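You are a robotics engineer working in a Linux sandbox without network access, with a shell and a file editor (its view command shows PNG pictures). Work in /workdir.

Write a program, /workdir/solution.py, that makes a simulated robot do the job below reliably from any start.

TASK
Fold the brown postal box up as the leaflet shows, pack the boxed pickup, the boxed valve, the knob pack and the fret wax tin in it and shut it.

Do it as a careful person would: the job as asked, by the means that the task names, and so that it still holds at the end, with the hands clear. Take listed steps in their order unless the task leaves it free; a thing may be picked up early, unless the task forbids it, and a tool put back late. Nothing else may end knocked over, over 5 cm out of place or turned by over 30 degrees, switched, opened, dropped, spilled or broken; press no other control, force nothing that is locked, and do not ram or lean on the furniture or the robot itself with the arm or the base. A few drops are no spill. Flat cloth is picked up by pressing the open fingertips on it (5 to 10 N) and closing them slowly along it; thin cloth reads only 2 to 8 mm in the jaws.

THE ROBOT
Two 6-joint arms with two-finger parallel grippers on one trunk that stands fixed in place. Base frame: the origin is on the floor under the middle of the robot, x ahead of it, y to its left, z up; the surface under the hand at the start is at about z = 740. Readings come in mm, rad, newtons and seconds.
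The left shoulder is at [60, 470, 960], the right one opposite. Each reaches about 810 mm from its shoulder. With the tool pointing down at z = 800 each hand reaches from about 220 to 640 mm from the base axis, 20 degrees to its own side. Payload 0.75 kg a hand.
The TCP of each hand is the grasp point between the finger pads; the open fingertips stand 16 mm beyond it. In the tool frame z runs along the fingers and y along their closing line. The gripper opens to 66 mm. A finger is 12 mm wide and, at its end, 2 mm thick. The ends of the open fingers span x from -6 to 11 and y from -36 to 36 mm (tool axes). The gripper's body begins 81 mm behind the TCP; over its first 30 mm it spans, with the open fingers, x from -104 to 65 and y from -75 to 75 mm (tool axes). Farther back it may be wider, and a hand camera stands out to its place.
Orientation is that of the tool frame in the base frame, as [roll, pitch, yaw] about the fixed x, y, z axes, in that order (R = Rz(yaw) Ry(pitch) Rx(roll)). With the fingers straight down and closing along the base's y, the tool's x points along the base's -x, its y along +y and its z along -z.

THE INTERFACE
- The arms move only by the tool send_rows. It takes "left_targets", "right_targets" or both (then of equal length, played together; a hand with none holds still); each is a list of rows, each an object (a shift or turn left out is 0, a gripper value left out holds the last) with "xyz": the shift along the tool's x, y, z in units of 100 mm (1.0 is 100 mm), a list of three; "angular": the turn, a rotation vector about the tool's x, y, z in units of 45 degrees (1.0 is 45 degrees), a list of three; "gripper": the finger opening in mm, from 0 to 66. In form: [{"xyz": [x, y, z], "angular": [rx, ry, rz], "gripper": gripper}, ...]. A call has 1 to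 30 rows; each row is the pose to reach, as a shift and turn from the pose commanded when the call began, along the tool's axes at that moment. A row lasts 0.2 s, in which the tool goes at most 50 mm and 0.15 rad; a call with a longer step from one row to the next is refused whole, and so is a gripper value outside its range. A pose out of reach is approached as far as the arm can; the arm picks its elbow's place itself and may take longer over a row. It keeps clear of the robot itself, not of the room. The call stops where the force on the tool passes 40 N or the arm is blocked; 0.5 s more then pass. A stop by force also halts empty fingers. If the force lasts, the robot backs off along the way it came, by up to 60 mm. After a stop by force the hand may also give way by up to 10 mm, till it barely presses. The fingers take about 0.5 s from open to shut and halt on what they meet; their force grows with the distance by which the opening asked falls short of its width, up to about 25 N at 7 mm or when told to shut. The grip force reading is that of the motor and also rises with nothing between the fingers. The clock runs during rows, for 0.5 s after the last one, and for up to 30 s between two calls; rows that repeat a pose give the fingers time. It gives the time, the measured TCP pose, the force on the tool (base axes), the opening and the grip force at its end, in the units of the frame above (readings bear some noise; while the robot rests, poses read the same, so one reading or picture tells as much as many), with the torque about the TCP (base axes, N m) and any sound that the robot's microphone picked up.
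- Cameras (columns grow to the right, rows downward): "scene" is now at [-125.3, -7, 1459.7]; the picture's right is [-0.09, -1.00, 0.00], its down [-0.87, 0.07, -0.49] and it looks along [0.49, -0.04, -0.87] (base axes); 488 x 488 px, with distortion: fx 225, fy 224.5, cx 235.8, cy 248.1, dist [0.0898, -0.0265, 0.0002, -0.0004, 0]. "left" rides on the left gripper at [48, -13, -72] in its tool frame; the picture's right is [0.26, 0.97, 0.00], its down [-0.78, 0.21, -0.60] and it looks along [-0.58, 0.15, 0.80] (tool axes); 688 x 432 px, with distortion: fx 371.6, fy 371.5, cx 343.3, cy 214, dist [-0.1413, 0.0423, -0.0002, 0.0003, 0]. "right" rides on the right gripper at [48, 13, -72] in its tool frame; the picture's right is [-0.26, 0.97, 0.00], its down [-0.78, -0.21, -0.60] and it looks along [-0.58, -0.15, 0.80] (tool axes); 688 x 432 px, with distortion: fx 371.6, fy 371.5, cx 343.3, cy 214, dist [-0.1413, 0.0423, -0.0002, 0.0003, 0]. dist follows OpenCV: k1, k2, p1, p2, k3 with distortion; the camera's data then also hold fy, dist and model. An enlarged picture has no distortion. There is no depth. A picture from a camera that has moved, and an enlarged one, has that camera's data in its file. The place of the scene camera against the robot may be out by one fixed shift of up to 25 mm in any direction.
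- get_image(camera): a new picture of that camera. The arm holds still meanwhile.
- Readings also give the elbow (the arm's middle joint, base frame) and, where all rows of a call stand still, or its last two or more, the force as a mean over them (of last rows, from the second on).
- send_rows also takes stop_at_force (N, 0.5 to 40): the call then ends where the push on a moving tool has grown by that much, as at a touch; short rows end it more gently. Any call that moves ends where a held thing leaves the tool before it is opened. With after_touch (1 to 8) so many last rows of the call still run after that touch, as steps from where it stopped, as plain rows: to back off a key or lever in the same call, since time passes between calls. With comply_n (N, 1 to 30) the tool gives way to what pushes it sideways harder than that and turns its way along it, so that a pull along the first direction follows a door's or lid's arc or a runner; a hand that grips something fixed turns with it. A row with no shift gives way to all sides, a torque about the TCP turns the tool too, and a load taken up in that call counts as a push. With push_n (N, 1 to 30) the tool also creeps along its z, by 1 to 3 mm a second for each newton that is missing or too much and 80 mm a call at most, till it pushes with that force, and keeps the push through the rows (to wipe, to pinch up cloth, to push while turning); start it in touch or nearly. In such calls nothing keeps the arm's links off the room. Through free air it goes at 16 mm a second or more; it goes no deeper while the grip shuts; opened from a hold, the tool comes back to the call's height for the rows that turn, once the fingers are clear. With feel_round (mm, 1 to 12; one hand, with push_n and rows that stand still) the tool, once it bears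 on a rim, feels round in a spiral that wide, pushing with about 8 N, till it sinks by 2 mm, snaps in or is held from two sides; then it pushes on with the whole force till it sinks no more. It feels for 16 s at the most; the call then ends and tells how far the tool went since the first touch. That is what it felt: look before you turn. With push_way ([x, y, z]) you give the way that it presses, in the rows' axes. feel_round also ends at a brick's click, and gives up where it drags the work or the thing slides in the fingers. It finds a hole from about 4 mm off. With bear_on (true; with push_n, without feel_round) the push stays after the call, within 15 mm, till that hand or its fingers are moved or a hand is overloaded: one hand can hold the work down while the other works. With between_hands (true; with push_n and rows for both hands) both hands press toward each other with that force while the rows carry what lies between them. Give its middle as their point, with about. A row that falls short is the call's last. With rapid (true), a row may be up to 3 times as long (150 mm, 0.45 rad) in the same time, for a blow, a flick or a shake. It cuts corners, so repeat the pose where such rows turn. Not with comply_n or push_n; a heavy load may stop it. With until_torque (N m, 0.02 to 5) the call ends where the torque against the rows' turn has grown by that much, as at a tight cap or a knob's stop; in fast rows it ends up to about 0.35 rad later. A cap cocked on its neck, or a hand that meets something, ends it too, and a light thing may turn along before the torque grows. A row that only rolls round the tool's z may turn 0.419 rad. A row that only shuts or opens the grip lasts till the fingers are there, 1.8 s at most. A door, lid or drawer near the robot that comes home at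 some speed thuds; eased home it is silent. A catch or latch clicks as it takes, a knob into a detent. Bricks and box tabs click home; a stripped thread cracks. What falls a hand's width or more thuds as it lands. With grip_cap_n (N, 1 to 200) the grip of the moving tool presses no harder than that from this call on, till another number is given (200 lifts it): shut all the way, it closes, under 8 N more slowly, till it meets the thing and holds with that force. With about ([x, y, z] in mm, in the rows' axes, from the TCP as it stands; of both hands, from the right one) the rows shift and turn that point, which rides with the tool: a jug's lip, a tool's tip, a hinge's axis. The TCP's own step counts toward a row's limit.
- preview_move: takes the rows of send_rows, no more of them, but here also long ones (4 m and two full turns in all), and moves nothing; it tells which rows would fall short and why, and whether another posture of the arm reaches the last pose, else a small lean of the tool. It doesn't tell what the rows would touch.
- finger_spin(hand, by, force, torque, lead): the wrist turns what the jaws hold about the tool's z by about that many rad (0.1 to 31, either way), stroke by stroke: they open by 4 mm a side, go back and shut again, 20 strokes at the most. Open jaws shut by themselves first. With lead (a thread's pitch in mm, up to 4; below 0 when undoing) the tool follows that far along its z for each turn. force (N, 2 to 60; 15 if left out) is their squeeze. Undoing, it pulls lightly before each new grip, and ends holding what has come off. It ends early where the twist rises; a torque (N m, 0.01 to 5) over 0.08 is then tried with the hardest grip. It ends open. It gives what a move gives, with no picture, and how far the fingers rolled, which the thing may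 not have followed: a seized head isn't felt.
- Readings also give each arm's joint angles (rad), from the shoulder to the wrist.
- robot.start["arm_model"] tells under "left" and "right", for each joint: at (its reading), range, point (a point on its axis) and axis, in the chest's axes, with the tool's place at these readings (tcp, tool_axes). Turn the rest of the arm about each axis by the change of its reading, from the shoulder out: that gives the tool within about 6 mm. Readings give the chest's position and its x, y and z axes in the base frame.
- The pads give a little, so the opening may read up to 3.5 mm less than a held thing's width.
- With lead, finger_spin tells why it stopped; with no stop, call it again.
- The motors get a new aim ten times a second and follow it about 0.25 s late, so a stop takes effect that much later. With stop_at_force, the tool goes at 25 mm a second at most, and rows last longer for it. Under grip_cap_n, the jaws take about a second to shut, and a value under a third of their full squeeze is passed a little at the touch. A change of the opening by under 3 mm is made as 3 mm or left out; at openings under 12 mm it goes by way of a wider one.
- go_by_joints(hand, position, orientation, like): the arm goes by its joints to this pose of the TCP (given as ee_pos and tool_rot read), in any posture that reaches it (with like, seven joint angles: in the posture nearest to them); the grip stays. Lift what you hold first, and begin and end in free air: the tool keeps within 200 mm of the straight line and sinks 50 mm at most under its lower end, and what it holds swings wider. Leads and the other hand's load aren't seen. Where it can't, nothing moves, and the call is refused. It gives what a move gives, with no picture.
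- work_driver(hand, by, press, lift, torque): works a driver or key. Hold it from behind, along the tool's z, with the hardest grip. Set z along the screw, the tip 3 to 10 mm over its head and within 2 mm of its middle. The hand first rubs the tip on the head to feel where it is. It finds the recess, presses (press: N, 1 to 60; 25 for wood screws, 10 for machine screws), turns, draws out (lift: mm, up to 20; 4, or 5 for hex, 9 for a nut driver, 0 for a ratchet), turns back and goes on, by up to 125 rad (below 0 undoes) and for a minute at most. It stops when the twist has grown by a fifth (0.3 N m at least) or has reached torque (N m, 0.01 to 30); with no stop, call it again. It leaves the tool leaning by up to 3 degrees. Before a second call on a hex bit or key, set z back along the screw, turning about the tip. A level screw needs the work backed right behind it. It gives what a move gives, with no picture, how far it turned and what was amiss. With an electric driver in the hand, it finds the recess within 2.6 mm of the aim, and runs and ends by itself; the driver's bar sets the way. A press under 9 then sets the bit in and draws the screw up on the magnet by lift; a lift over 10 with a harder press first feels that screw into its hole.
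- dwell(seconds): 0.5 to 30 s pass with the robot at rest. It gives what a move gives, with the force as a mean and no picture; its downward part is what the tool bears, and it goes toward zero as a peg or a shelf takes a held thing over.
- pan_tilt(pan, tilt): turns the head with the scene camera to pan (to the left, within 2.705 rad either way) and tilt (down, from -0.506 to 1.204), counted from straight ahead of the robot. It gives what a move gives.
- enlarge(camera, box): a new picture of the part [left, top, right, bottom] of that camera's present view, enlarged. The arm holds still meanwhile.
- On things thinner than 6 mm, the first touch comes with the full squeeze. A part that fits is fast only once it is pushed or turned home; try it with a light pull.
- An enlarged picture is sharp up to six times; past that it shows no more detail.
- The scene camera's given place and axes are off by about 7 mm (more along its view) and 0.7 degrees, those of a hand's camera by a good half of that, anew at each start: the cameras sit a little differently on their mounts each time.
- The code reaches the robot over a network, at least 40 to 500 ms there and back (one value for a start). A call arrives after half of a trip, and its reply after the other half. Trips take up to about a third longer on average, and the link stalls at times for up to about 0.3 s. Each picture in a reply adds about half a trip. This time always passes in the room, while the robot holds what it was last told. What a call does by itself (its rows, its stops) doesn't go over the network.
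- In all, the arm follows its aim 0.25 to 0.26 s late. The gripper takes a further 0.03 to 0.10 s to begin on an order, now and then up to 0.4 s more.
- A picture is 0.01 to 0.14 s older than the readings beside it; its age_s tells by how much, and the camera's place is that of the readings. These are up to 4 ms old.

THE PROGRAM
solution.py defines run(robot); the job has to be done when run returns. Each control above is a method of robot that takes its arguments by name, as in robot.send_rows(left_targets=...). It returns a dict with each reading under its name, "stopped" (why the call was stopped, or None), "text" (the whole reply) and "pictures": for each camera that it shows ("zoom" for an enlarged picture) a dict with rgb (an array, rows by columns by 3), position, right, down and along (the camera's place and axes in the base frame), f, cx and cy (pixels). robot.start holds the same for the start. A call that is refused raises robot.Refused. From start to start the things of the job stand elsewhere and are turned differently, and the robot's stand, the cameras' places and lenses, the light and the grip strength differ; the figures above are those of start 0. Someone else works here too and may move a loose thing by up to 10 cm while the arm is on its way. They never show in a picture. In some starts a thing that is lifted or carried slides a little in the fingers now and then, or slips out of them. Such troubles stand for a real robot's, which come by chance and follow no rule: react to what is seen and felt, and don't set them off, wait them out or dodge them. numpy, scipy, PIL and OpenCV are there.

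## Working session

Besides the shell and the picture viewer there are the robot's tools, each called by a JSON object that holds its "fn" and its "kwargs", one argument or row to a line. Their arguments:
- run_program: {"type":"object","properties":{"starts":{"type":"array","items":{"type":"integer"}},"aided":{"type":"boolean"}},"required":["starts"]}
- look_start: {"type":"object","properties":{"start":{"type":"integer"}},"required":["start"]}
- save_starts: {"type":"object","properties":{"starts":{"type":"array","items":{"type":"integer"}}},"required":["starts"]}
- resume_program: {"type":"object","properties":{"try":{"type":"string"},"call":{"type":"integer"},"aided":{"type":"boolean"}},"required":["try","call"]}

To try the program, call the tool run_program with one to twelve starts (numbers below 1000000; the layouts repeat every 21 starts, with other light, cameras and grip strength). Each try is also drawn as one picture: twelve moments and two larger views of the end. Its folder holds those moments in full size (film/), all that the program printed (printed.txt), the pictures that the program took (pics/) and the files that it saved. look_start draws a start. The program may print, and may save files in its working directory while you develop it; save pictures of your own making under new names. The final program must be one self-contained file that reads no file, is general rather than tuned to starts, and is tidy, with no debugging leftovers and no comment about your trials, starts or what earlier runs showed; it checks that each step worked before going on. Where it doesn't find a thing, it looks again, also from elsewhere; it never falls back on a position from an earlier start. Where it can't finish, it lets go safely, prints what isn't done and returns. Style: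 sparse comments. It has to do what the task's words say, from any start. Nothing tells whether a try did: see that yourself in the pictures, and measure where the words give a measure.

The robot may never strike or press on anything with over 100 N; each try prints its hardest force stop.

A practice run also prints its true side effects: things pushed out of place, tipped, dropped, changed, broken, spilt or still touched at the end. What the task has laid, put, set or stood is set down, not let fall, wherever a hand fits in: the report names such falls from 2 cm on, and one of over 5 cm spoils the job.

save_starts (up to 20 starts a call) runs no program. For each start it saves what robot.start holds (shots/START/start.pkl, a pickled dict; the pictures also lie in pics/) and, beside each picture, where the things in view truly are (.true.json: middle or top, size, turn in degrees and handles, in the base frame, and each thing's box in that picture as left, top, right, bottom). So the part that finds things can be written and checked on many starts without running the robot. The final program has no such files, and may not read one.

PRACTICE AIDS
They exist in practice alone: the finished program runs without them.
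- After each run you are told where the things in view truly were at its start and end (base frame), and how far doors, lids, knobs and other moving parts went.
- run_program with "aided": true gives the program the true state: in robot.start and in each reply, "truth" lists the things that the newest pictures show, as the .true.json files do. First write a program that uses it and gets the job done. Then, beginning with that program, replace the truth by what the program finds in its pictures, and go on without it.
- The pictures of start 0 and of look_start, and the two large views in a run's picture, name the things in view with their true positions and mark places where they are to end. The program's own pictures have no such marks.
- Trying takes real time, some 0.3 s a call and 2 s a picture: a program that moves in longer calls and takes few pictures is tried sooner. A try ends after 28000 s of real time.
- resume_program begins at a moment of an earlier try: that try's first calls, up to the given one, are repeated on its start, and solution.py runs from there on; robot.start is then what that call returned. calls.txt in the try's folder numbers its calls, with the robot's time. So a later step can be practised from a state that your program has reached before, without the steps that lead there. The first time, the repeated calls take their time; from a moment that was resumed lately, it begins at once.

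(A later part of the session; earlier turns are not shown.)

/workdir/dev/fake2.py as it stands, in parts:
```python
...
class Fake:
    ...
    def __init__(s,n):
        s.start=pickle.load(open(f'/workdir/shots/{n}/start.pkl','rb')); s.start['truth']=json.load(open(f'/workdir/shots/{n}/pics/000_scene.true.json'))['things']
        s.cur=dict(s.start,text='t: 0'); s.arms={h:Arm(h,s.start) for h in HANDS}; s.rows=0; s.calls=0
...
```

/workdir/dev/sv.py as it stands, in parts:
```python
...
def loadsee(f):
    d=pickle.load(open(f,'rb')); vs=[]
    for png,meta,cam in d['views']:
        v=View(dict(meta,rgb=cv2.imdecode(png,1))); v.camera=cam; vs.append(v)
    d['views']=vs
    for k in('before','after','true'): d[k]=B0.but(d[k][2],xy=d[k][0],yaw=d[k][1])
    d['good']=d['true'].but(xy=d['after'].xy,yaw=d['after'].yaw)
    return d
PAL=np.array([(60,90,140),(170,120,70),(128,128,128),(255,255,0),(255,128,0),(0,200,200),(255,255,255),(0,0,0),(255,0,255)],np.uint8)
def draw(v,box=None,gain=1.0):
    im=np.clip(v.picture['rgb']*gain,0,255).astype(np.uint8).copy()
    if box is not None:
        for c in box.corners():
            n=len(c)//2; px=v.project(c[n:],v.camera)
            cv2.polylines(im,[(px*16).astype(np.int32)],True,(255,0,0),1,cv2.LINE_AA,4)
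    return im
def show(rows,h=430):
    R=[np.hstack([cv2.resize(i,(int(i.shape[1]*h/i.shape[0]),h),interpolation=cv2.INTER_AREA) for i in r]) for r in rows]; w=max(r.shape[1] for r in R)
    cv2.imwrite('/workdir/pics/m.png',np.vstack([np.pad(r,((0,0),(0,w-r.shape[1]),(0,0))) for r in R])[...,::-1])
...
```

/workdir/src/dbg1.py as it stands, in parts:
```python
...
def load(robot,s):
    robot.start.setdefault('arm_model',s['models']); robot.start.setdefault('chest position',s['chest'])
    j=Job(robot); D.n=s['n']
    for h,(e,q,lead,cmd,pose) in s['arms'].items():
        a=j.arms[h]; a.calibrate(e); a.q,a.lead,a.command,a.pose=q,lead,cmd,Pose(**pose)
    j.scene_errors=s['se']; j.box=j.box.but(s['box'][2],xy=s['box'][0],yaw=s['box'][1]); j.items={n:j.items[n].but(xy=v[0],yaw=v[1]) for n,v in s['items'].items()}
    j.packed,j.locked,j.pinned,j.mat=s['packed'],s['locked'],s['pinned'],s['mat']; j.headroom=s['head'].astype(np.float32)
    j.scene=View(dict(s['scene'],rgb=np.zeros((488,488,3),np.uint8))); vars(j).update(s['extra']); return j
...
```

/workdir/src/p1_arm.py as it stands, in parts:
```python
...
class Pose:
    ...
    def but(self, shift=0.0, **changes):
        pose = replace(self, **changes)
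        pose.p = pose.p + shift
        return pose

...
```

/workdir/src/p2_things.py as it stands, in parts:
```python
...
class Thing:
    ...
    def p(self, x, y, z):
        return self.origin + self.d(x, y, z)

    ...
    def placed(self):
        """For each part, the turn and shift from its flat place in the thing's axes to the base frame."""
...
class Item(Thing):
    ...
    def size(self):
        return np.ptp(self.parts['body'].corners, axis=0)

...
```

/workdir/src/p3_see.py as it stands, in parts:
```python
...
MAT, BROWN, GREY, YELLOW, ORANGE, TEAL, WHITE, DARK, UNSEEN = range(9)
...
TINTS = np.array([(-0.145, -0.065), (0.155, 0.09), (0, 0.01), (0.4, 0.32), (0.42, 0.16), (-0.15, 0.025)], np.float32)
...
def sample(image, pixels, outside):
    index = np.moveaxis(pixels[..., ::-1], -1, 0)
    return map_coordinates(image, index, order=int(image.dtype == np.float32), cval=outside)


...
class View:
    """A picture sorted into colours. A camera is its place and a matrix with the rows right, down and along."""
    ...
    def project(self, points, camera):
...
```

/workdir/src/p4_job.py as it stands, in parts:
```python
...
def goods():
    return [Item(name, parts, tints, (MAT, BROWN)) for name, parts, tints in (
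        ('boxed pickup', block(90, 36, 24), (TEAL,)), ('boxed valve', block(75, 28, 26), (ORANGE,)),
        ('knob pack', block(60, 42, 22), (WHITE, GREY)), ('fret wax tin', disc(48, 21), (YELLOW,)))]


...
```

View /workdir/pics/m.png

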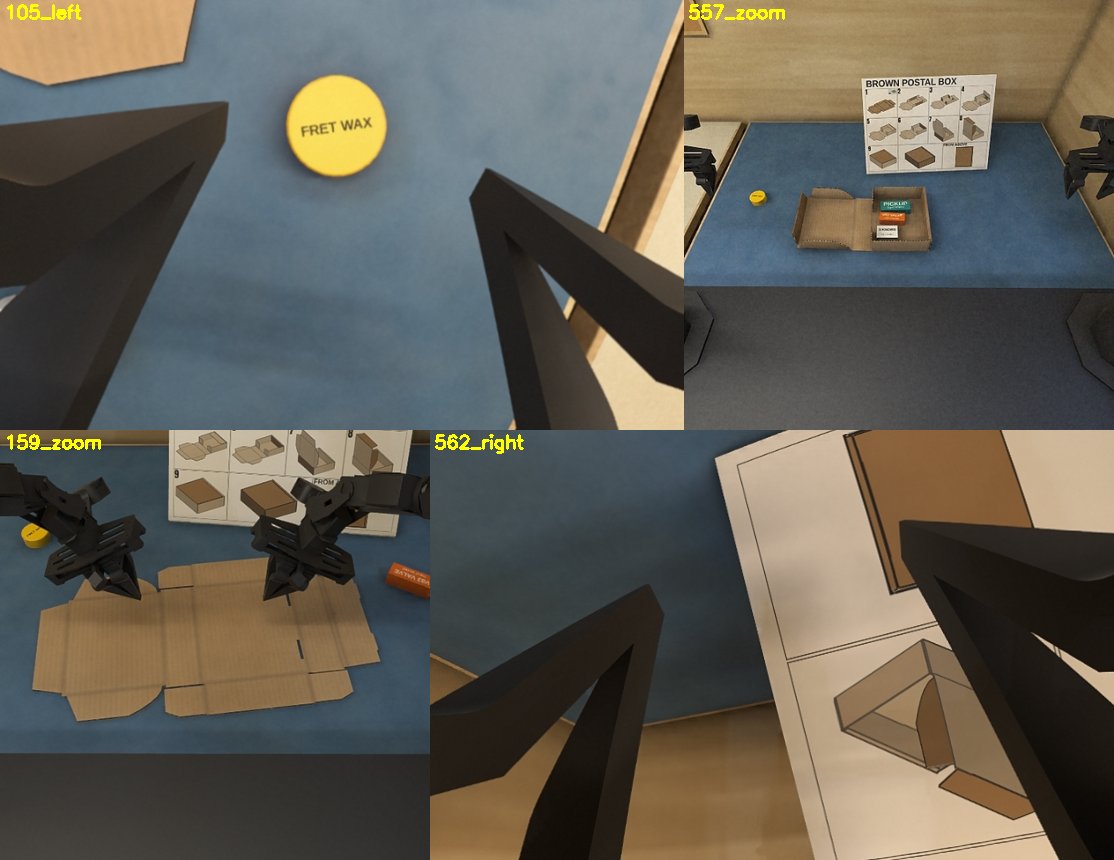

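```bash
cd /workdir/dev; cat >> sv.py <<'E'
import json,lzma
def pic(f):
    m=json.load(open(f[:-4]+'.json')); m['rgb']=cv2.imread(f)[...,::-1].copy(); return View(m)
def snap(run,k): return pickle.loads(lzma.decompress(pickle.load(open(f'/workdir/runs/{run}/snaps.pkl','rb'))[k]))
E
python3 - <<'E'
from sv import *
np.set_printoptions(precision=3)
v=pic('/workdir/runs/050_start39/pics/105_left.png')
for n,(x,y) in dict(tin=(337,100),tin2=(337,155),box=(100,30),mat=(500,80),mat2=(280,180)).items(): print(n,v.picture['rgb'][y-3:y+4,x-3:x+4].mean((0,1)),v.tint[y,x],v.labels[y,x])
show([[draw(v),PAL[v.labels]]],300)
E
grep -B3 -A12 "FAILED a wing" ../runs/050_start28/log.txt | grep SEE | sed 's/s+=.*e-+=[0-9()]*//' | cut -c1-200; grep "FIND aim_at" ../runs/050*/log.txt ../runs/048*/log.txt | grep -v start39 | grep None
```

```text
tin [252.449 224.061  96.122] [0.23  0.196] 1
tin2 [249.367 220.735  89.776] [0.24  0.205] 1
box [210.327 166.041 116.02 ] [0.15  0.079] 1
mat [129.673 143.49  151.633] [-0.077 -0.033] 0
mat2 [ 96.735 114.143 127.388] [-0.113 -0.052] 0
378 SEE see_lid:1316<fold_wing:1369 [412.6 -24.1] 359.2 err[ 3.8 -2.8] -0.1 flap=2(1) back=40 lid=3 w+=71 
385 SEE square_up:842<pin:818 [412.4 -24.9] 359.1 err[ 3.8 -3.2] -0.5 flap=2(1) back=40 lid=3 w+=71(87) 
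388 SEE pin:822<fold_wing:1348 [412.4 -24.6] 359.2 err[3.8 8.3] -0.3 flap=2(1) back=40 lid=3 w+=71 
391 SEE pin:825<fold_wing:1348 [412.4 -24.5] 359.2 err[ 3.8 -2.9] -0.5 flap=2(1) back=40 lid=3 w+=71 
```

View /workdir/pics/m.png

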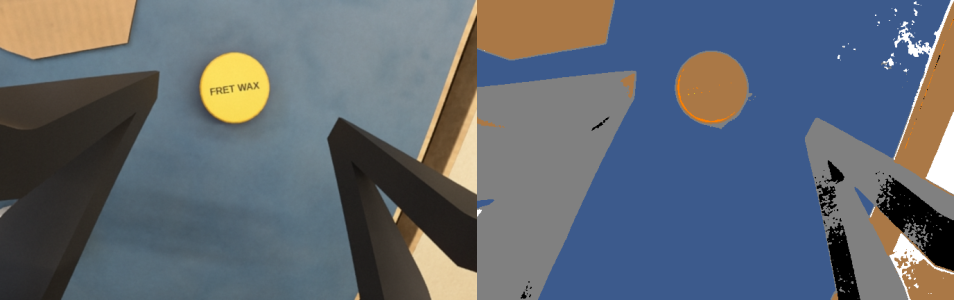

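```bash
cd /workdir/dev; cat > d5.py <<'E'
from sv import *
G={i.name:i for i in goods()}; COL={'boxed pickup':(0,200,200),'boxed valve':(255,100,0),'knob pack':(255,255,255),'fret wax tin':(255,255,0),'box':(150,100,60),'mat':(60,90,255)}
pts={k:[] for k in COL}; rng=np.random.default_rng(0)
def add(name,v,P,n=150):
    px=v.project(P,v.camera); L=sample(v.labels,px,UNSEEN); px=px[(L!=UNSEEN)&(L!=DARK)].round().astype(int)
    if len(px): t=v.tint[np.clip(px[:,1],0,v.tint.shape[0]-1),np.clip(px[:,0],0,v.tint.shape[1]-1)]; pts[name].append(t[rng.integers(0,len(t),n)])
def top(i,k=0.6): return i.p(0,0,i.size[2])+(rng.uniform(-.5,.5,(200,3))*i.size*(k,k,0))@i.R.T
ims=[]
for f in sorted(glob.glob('/workdir/runs/05*/hand_*.pkl')):
    d=pickle.load(open(f,'rb')); png,meta,cam=d['views'][0]; v=View(dict(meta,rgb=cv2.imdecode(png,1))); v.camera=cam
    i=G[d['name']].but(xy=d['item'][0],yaw=d['item'][1]); add(d['name'],v,top(i)); ims.append(draw(v,i))
show([ims[k:k+6] for k in range(0,24,6)],170); import shutil; shutil.copy('/workdir/pics/m.png','/workdir/pics/m1.png')
for f in sorted(glob.glob('/workdir/shots/*/pics/000_*.png')):
    v=pic(f)
    for t in json.load(open(f[:-4]+'.true.json'))['things']:
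        if t['name'] in G and 'scene' in f:
            l,tp,r,b=t['box']; c=v.tint[int((tp+b)/2)-1:int((tp+b)/2)+1,int((l+r)/2)-1:int((l+r)/2)+2].reshape(-1,2); pts[t['name']].append(c)
for f in sorted(glob.glob('/workdir/runs/05*/see_*.pkl'))[::2]:
    d=loadsee(f)
    for v in d['views']:
        for name,(R,t) in d['after'].placed().items():
            c=d['after'].parts[name].corners; w=rng.dirichlet(np.ones(len(c)),30); add('box',v,(w@c)@R.T+t,10)
im=np.zeros((700,900,3),np.uint8); to=lambda t:(int(300+t[0]*1000),int(520-t[1]*1000))
for x in np.arange(-.3,.6,.1): cv2.line(im,to((x,-1)),to((x,1)),(40,40,40)); cv2.line(im,to((-1,x)),to((1,x)),(40,40,40)); cv2.putText(im,f'{x:.1f}',to((x,-.15)),0,.4,(200,200,200)); cv2.putText(im,f'{x:.1f}',to((-.29,x)),0,.4,(200,200,200))
for k in ['box']+list(G):
    for t in np.vstack(pts[k]): cv2.circle(im,to(t),1,COL[k],-1)
for t in TINTS: cv2.circle(im,to(t),6,(255,0,255),2)
a=cv2.imread('/workdir/pics/m1.png'); im=np.pad(im[...,::-1],((0,0),(0,a.shape[1]-900),(0,0))); cv2.imwrite('/workdir/pics/m.png',np.vstack([a,im]))
E
python3 d5.py
```

```text
Traceback (most recent call last):
  File "/workdir/dev/d5.py", line 17, in <module>
    l,tp,r,b=t['box']; c=v.tint[int((tp+b)/2)-1:int((tp+b)/2)+1,int((l+r)/2)-1:int((l+r)/2)+2].reshape(-1,2); pts[t['name']].append(c)
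             ~^^^^^^^
KeyError: 'box'
```

View /workdir/pics/m.png

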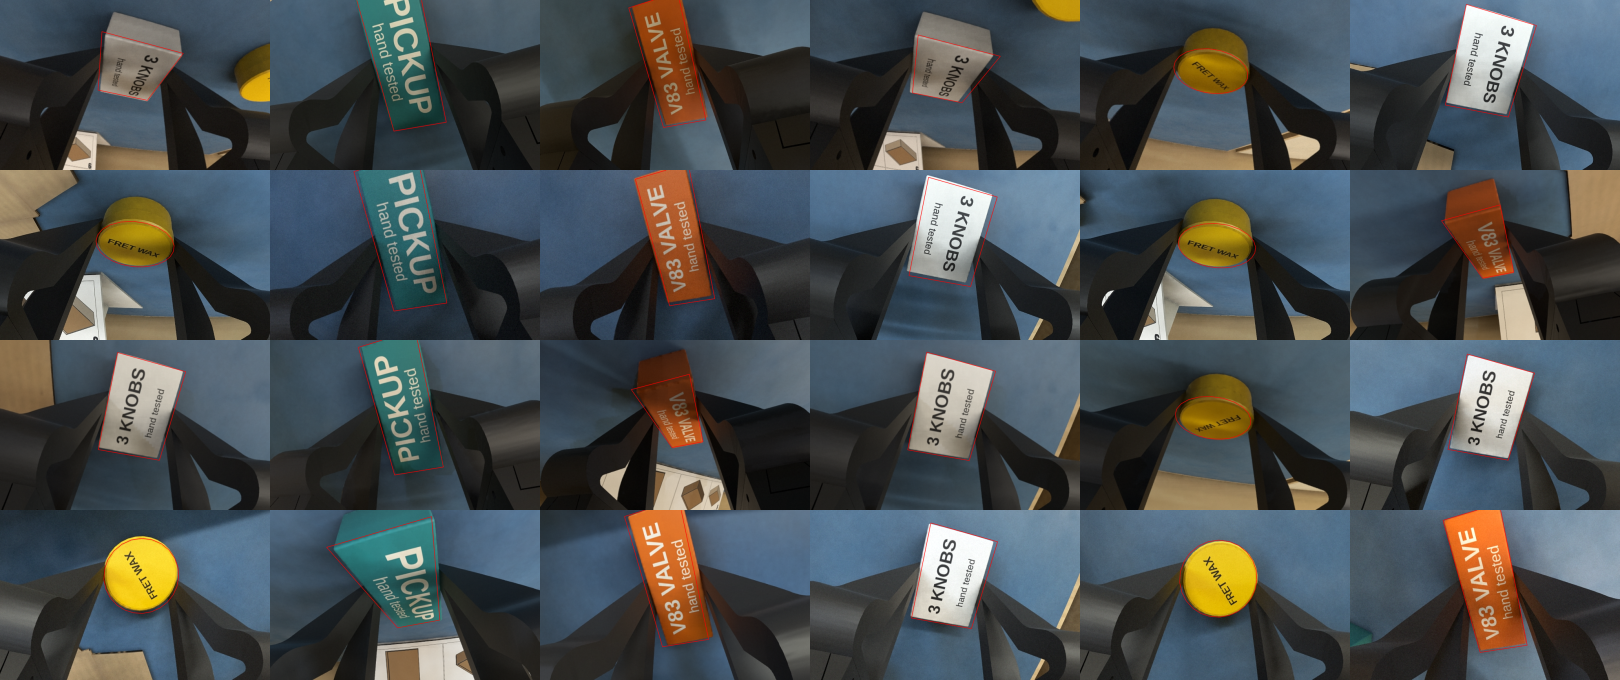

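```bash
cd /workdir/dev; python3 -c "
import json;print([t for t in json.load(open('/workdir/shots/3/pics/000_scene.true.json'))['things'] if 'tin' in t['name']])"; sed -i "s/l,tp,r,b=t\['box'\]/l,tp,r,b=[x for k,x in t.items() if 'box' in k][0]/; s/np.vstack(\[a,im\])/im[:,:900]/" d5.py; python3 d5.py
```

```text
[{'name': 'fret wax tin', 'centre': [514.0, 255.0, 750.0], 'size': [48.0, 48.0, 21.0], 'yaw': 178.0, 'tilt': 0, 'foot_top_z': [740.0, 761.0], 'box': [173, 257, 185, 267]}]Traceback (most recent call last):
  File "/workdir/dev/d5.py", line 17, in <module>
    l,tp,r,b=[x for k,x in t.items() if 'box' in k][0]; c=v.tint[int((tp+b)/2)-1:int((tp+b)/2)+1,int((l+r)/2)-1:int((l+r)/2)+2].reshape(-1,2); pts[t['name']].append(c)
             ~~~~~~~~~~~~~~~~~~~~~~~~~~~~~~~~~~~~~~^^^
IndexError: list index out of range
```

View /workdir/pics/m.png

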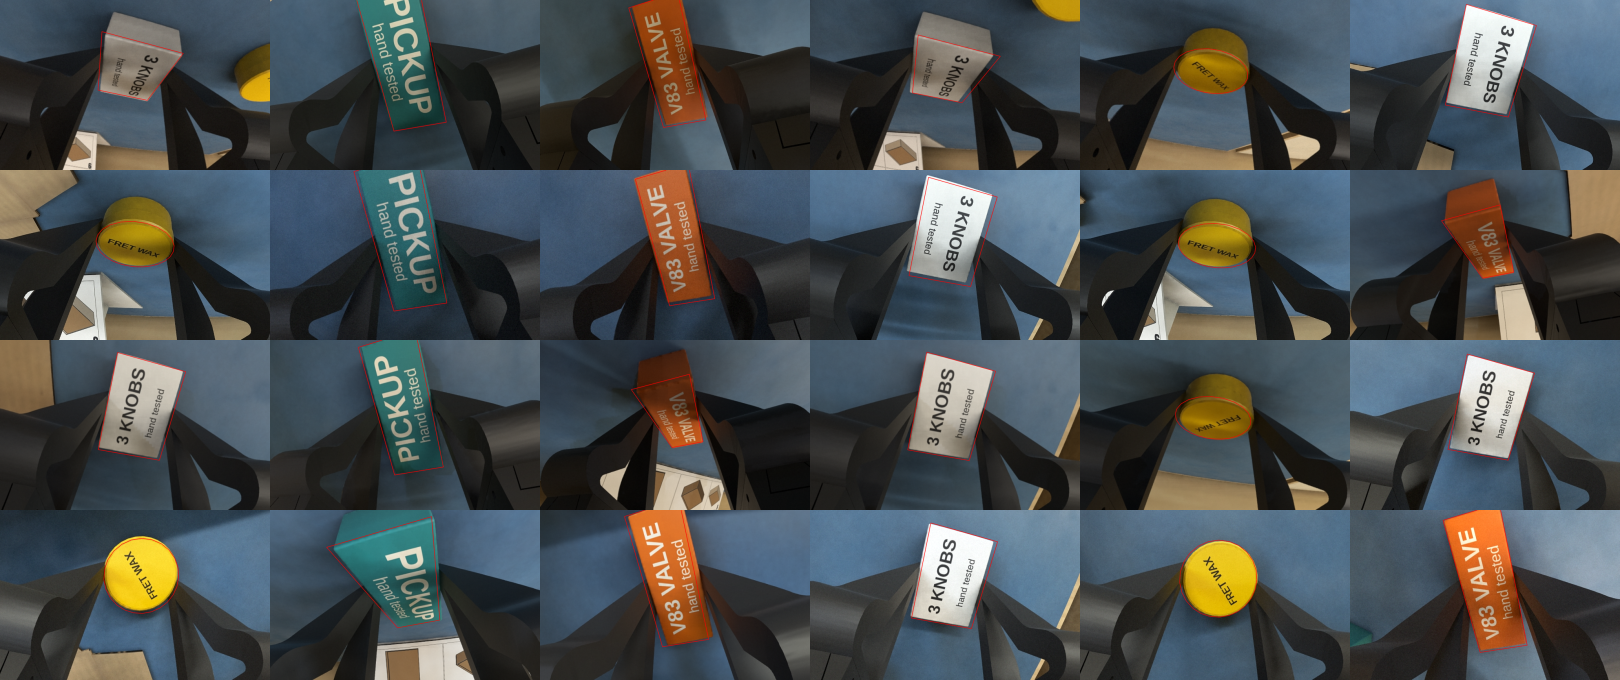

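```bash
cd /workdir/dev; sed -i "s/if t\['name'\] in G and 'scene' in f:/if t['name'] in G and 'scene' in f and 'box' in t:/" d5.py; python3 d5.py && echo ok
```

```text
ok
```

View /workdir/pics/m.png

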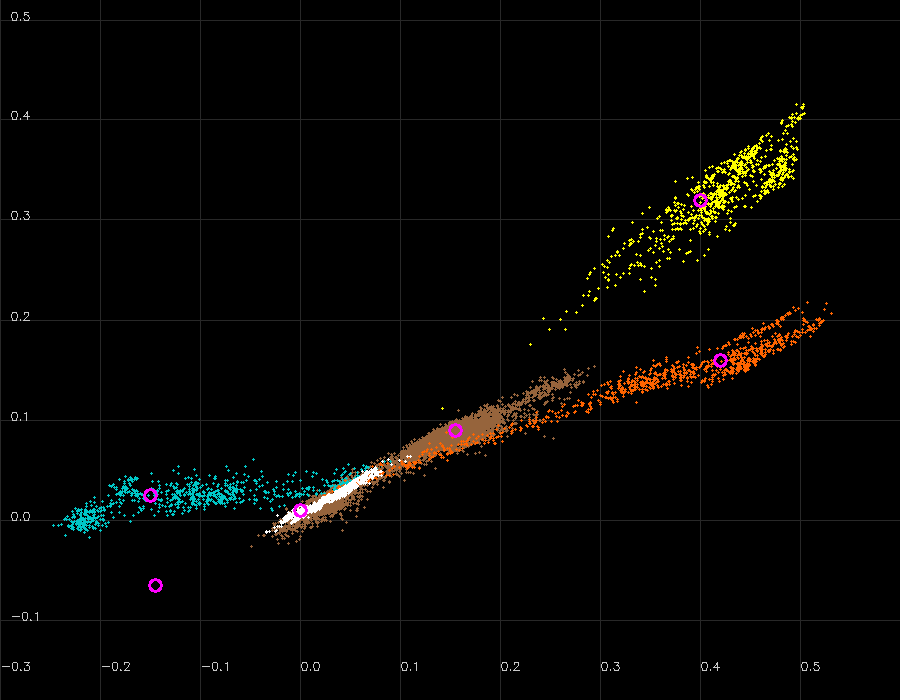

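```bash
cd /workdir; wc -l src/*.py; ls runs | tail -5; cat src/p1_arm.py
```

```text
   11 src/dbg0.py
   81 src/dbg1.py
  304 src/p1_arm.py
  135 src/p2_things.py
  208 src/p3_see.py
  452 src/p4_job.py
  385 src/p5_fold.py
 1576 total
050_start28
050_start37
050_start38
050_start39
050_start40
"""Fold the brown postal box as its leaflet shows, pack the four things into it and shut it.

The arms and the scene camera are first calibrated on the outline of the flat blank. One hand then
holds the blank down while the other folds, and each fold is measured before the next one begins.
Lengths are in mm, forces in N, angles of creases and of the hand in degrees.
"""
import copy
import re
from dataclasses import dataclass, field, replace
from functools import partial

import cv2
import numpy as np
from scipy.ndimage import gaussian_filter1d, map_coordinates
from scipy.spatial.transform import Rotation

HANDS = ('left', 'right')
TABLE = 740.0
UP = np.array([0.0, 0.0, 1.0])
DOWN = np.diag([-1.0, 1.0, -1.0])


class Failed(Exception):
    """A step did not work."""


def sind(a):
    return np.sin(np.radians(a))


def cosd(a):
    return np.cos(np.radians(a))


def unit(v):
    return v / np.linalg.norm(v, axis=-1, keepdims=True)


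def rot(vector):
    return cv2.Rodrigues(np.array(vector, float))[0]


def turn_between(a, b):
    return Rotation.from_matrix(a.T @ b).as_rotvec()


# ---------------------------------------------------------------- arms

JOINTS = [0, 1, 3, 4, 5, 6]
STIFFNESS = np.array([135.0, 300.0, 250.0, 60.0, 60.0, 14.0])
# Likely size of an arm's errors: joint zeros, shift and turn of its base, shift and turn of its camera.
ARM_ERRORS = np.repeat([0.03, 0.03, 6.0, 0.01, 4.0, 0.006], 3)


def joints(reply, hand):
    return np.array(reply[hand + '_joint angles'])[JOINTS]


@dataclass
class Pose:
    """The point `at` of the tool lies at `p` and pushes with `push`."""
    p: np.ndarray
    R: np.ndarray
    grip: float
    at: np.ndarray = (0.0, 0.0, 0.0)
    push: np.ndarray = (0.0, 0.0, 0.0)

    def __post_init__(self):
        self.p, self.at, self.push = (np.array(v, float) for v in (self.p, self.at, self.push))

    @property
    def tcp(self):
        return self.p - self.R @ self.at

    def but(self, shift=0.0, **changes):
        pose = replace(self, **changes)
        pose.p = pose.p + shift
        return pose

    def slack(self, shift=0.0, **changes):
        return self.but(shift, push=np.zeros(3), **changes)

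    def toward(self, other, t):
        return Pose(self.p + (other.p - self.p) * t, self.R @ rot(turn_between(self.R, other.R) * t),
                    self.grip + (other.grip - self.grip) * t, other.at, self.push + (other.push - self.push) * t)


class Chain:
    def __init__(self, model, chest, errors):
        points, tilt = np.array(model['point'])[JOINTS] + chest, rot(errors[9:12])
        shift = points[1] - tilt @ points[1] + errors[6:9]
        left, _, right = np.linalg.svd(np.array(model['tool_axes']).T)
        self.zero = np.array(model['at'])[JOINTS] - errors[:6]
        self.limits = np.array(model['range'])[JOINTS].T
        self.points = points @ tilt.T + shift
        self.axes = unit(np.array(model['axis'])[JOINTS]) @ tilt.T
        self.tcp = tilt @ (np.array(model['tcp']) + chest) + shift
        self.tool = tilt @ left @ right

    def links(self, q):
        R, t, points, axes = np.eye(3), np.zeros(3), [], []
        for axis, point, angle in zip(self.axes, self.points, q - self.zero):
            points.append(R @ point + t)
            axes.append(R @ axis)
            R = R @ rot(axis * angle)
            t = points[-1] - R @ point
        return R @ self.tcp + t, R @ self.tool, np.array(points), np.array(axes)

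    def forward(self, q):
        return self.links(q)[:2]

    def jacobian(self, q):
        p, R, points, axes = self.links(q)
        return p, R, np.hstack([np.cross(axes, p - points), axes]).T

    def inverse(self, p, R, q):
        weight = np.repeat([1.0, 200.0], 3)
        for _ in range(40):
            at, axes, J = self.jacobian(q)
            miss = np.r_[p - at, axes @ turn_between(axes, R)] * weight
            if miss @ miss < 1e-4:
                break
            J = J * weight[:, None]
            step = np.linalg.solve(J.T @ J + np.eye(6) * (1 + 0.02 * min(miss @ miss, 1e4)), J.T @ miss)
            q = np.clip(q + step * min(1, 0.5 / np.abs(step).max()), *self.limits)
        return q, np.linalg.norm(miss)


class Arm:
    """Turns true poses and pushes into commands, allowing for calibration, joint friction and softness."""

    def __init__(self, hand, start):
        self.hand, self.model, self.chest = hand, start['arm_model'][hand], np.array(start['chest position'])
        self.errors = np.zeros(len(ARM_ERRORS))
        self.read = self.true = Chain(self.model, self.chest, self.errors)
        self.q, self.lead = joints(start, hand), np.zeros(6)
        self.command = self.read.forward(self.q)
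        self.pose = Pose(*self.command, 66.0)

    def calibrate(self, errors):
        self.errors, self.true = errors, Chain(self.model, self.chest, errors)
        self.pose = Pose(*self.true.forward(self.q), self.pose.grip)

    def friction_band(self, q):
        p, _, points, axes = self.read.links(q)

        def lever(joint, point):
            return np.cross(point - points[joint], -UP) @ axes[joint] / 1000

        palm = (points[4] + p) / 2
        sag = np.array([0, 0, 0, -0.06 * lever(3, palm), -0.045 * lever(4, palm), 0])
        shoulder = 0.0205 + 0.07 * lever(1, points[2]) + 0.013 * lever(1, points[4])
        return sag - [0.0037, shoulder, 0.0137, 0.002, 0.0036, 0.006], sag + [0.0027, -0.0012, 0.001, 0.005, 0.0043, 0.003]

    def aim(self, pose):
        q, miss = self.true.inverse(pose.tcp, pose.R, self.q)
        if miss > 3:
            raise Failed(f'the {self.hand} hand cannot reach {pose.p.round()}')
        self.lead = np.clip(self.lead + 8 * (q - self.q), *self.friction_band(q))
        self.q, self.pose = q, pose
        torque = self.true.jacobian(q)[2].T @ np.r_[pose.push, np.cross(pose.R @ pose.at, pose.push)] / 1000
        return Pose(*self.read.forward(q + self.lead + torque / STIFFNESS), pose.grip)

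    def posture(self, pose):
        """Joint angles that reach a pose with the elbow up and the wrist unflipped, and the miss that remains."""
        way = pose.tcp - 200 * pose.R[:, 2] - self.true.points[1]
        waist = np.arctan2(way[1], way[0]) * np.sign(self.true.axes[0, 2])
        found = [self.true.inverse(pose.tcp, pose.R, np.array([waist, 0.5, 1.3, 0, 1.2, roll])) for roll in (0, 1.6, -1.6)]
        return min(found, key=lambda f: f[1] + abs(f[0][3]) + 5 * (f[0][4] < 0))

    def camera(self, given, q):
        (read_p, read_R), (p, R) = self.read.forward(q), self.true.forward(q)
        eye = p + R @ (read_R.T @ (given[0] - read_p) + self.errors[12:15])
        return eye, given[1] @ (R @ rot(self.errors[15:]) @ read_R.T).T


class Rig:
    def __init__(self, robot):
        self.robot, self.last, self.heard = robot, robot.start, []
        self.arms = {hand: Arm(hand, robot.start) for hand in HANDS}
        self.scene, self.scene_errors = None, np.zeros(6)

    def call(self, name, **arguments):
        try:
            reply = getattr(self.robot, name)(**arguments)
        except self.robot.Refused as refusal:
            raise Failed(f'{name} was refused: {refusal}') from refusal
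        if 'left_ee_pos' in reply:
            self.last = reply
        self.heard += re.findall('click|thud', ''.join(re.findall('heard:.*', reply['text'])))
        return reply

    def pose(self, hand):
        return self.arms[hand].pose

    def tip(self, hand):
        """Where the point of the tool that was last steered has got to."""
        p, R = self.arms[hand].true.forward(joints(self.last, hand))
        return p + R @ self.pose(hand).at

    def opening(self, hand):
        return self.last[hand + '_grip_width']

    def wait(self, seconds):
        self.call('dwell', seconds=seconds)

    def anchor(self, hand, p, R):
        """Command a pose outright: rows count from the commanded pose, which is unknown at first and after a stop."""
        self.call('go_by_joints', hand=hand, position=p.tolist(), like=list(self.last[hand + '_joint angles']),
                  orientation=Rotation.from_matrix(R).as_euler('xyz').tolist())
        self.arms[hand].command = p, R

    def settle(self, hand):
        arm = self.arms[hand]
        arm.q = joints(self.last, hand)
        arm.pose = arm.pose.slack(p=self.tip(hand), R=arm.true.forward(arm.q)[1])
        arm.lead = np.clip(arm.read.inverse(*arm.command, arm.q)[0] - arm.q, *arm.friction_band(arm.q))

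    def plan(self, ways, step, turn):
        rows = {hand: [Pose(*self.arms[hand].command, self.pose(hand).grip)] for hand in ways}
        for i in range(max(map(len, ways.values()))):
            legs = {}
            for hand, way in ways.items():
                now, goal = self.pose(hand), way[min(i, len(way) - 1)]
                legs[hand] = now.but(p=now.tcp + now.R @ goal.at, at=goal.at), goal
            for t in self.fractions(legs.values(), step, turn):
                hops = {hand: (rows[hand][-1], self.arms[hand].aim(a.toward(b, t))) for hand, (a, b) in legs.items()}
                for u in self.fractions(hops.values(), 48, 0.145):
                    for hand, (a, b) in hops.items():
                        rows[hand].append(a.toward(b, u))
        return {hand: row[1:] for hand, row in rows.items()}

    @staticmethod
    def fractions(legs, step, turn):
        count = max(max(1, np.linalg.norm(b.p - a.p) / step, np.linalg.norm(turn_between(a.R, b.R)) / turn,
                        np.linalg.norm(b.push - a.push) / 6) for a, b in legs)
        return np.linspace(0, 1, int(np.ceil(count - 1e-6)) + 1)[1:]

    def move(self, ways, step=25.0, turn=0.1, hold=0, **options):
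        """Take each hand in `ways` through its pose or list of poses, in rows of at most `step` mm and `turn` rad."""
        before = copy.deepcopy(self.arms)
        try:
            rows = self.plan({hand: way if isinstance(way, list) else [way] for hand, way in ways.items()}, step, turn)
        except Failed:
            self.arms = before
            raise
        rows = {hand: row + row[-1:] * hold for hand, row in rows.items()}
        while any(rows.values()):
            targets = {}
            for hand, row in rows.items():
                p, R = self.arms[hand].command
                targets[hand + '_targets'] = [
                    {'xyz': (R.T @ (pose.p - p) / 100).tolist(), 'gripper': float(np.clip(pose.grip, 0, 66)),
                     'angular': (turn_between(R, pose.R) / (np.pi / 4)).tolist()} for pose in row[:30]]
            reply = self.call('send_rows', **targets, **options)
            trouble = reply['stopped'] or ''.join(re.findall('.*out of reach.*', reply['text']))
            slipped = re.search(r'row (\d+).*held thing left', trouble)
            if trouble and not slipped:
                self.regain()
                raise Failed(trouble)
            played = int(slipped[1]) if slipped else 30
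            for hand, row in rows.items():
                self.arms[hand].command, rows[hand] = (row[:played][-1].p, row[:played][-1].R), row[played:]
            for hand in HANDS if slipped else ():
                self.anchor(hand, *self.arms[hand].command)

    def regain(self):
        for hand, arm in self.arms.items():
            p, R = arm.read.forward(joints(self.last, hand))
            self.anchor(hand, p + 8 * UP, R)
            self.settle(hand)

    def transit(self, goals, **options):
        """Swing to far poses by the joints, without dipping on the way."""
        ends, ways = {}, {}
        for hand, goal in goals.items():
            ends[hand], miss = self.arms[hand].posture(goal)
            if miss > 2:
                raise Failed(f'the {hand} hand cannot reach {goal.p.round()}')
        count = max(int(np.abs(q - self.arms[hand].q).max() / 0.07) + 2 for hand, q in ends.items())
        for hand, goal in goals.items():
            arm = self.arms[hand]
            way = [Pose(*arm.true.forward(q), goal.grip) for q in np.linspace(arm.q, ends[hand], count)]
            heights = np.linspace(way[0].p[2], way[-1].p[2], count)
            ways[hand] = [pose.but(max(0, z - pose.p[2]) * UP) for pose, z in zip(way, heights)][1:-1] + [goal]
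        self.move(ways, step=36, turn=0.125, **options)

    def look(self, hand):
        view = View(self.call('get_image', camera=hand)['pictures'][hand], joints(self.last, hand))
        view.camera = self.arms[hand].camera(view.given, view.q)
        return view

    def overlook(self, points):
        """An enlarged scene picture that takes in these points."""
        pixels = self.scene.project(points, corrected(self.scene.given, self.scene_errors))
        middle, half = (pixels.min(0) + pixels.max(0)) / 2, np.ptp(pixels, axis=0).max() / 2
        size = np.array(self.scene.labels.shape[::-1])
        half = np.clip(half, size.min() / 12, size.min() / 2)
        middle = np.clip(middle, half, size - half)
        box = np.r_[middle - half, middle + half].round().astype(int).tolist()
        view = View(self.call('enlarge', camera='scene', box=box)['pictures']['zoom'])
        view.camera = corrected(view.given, self.scene_errors)
        return view
```

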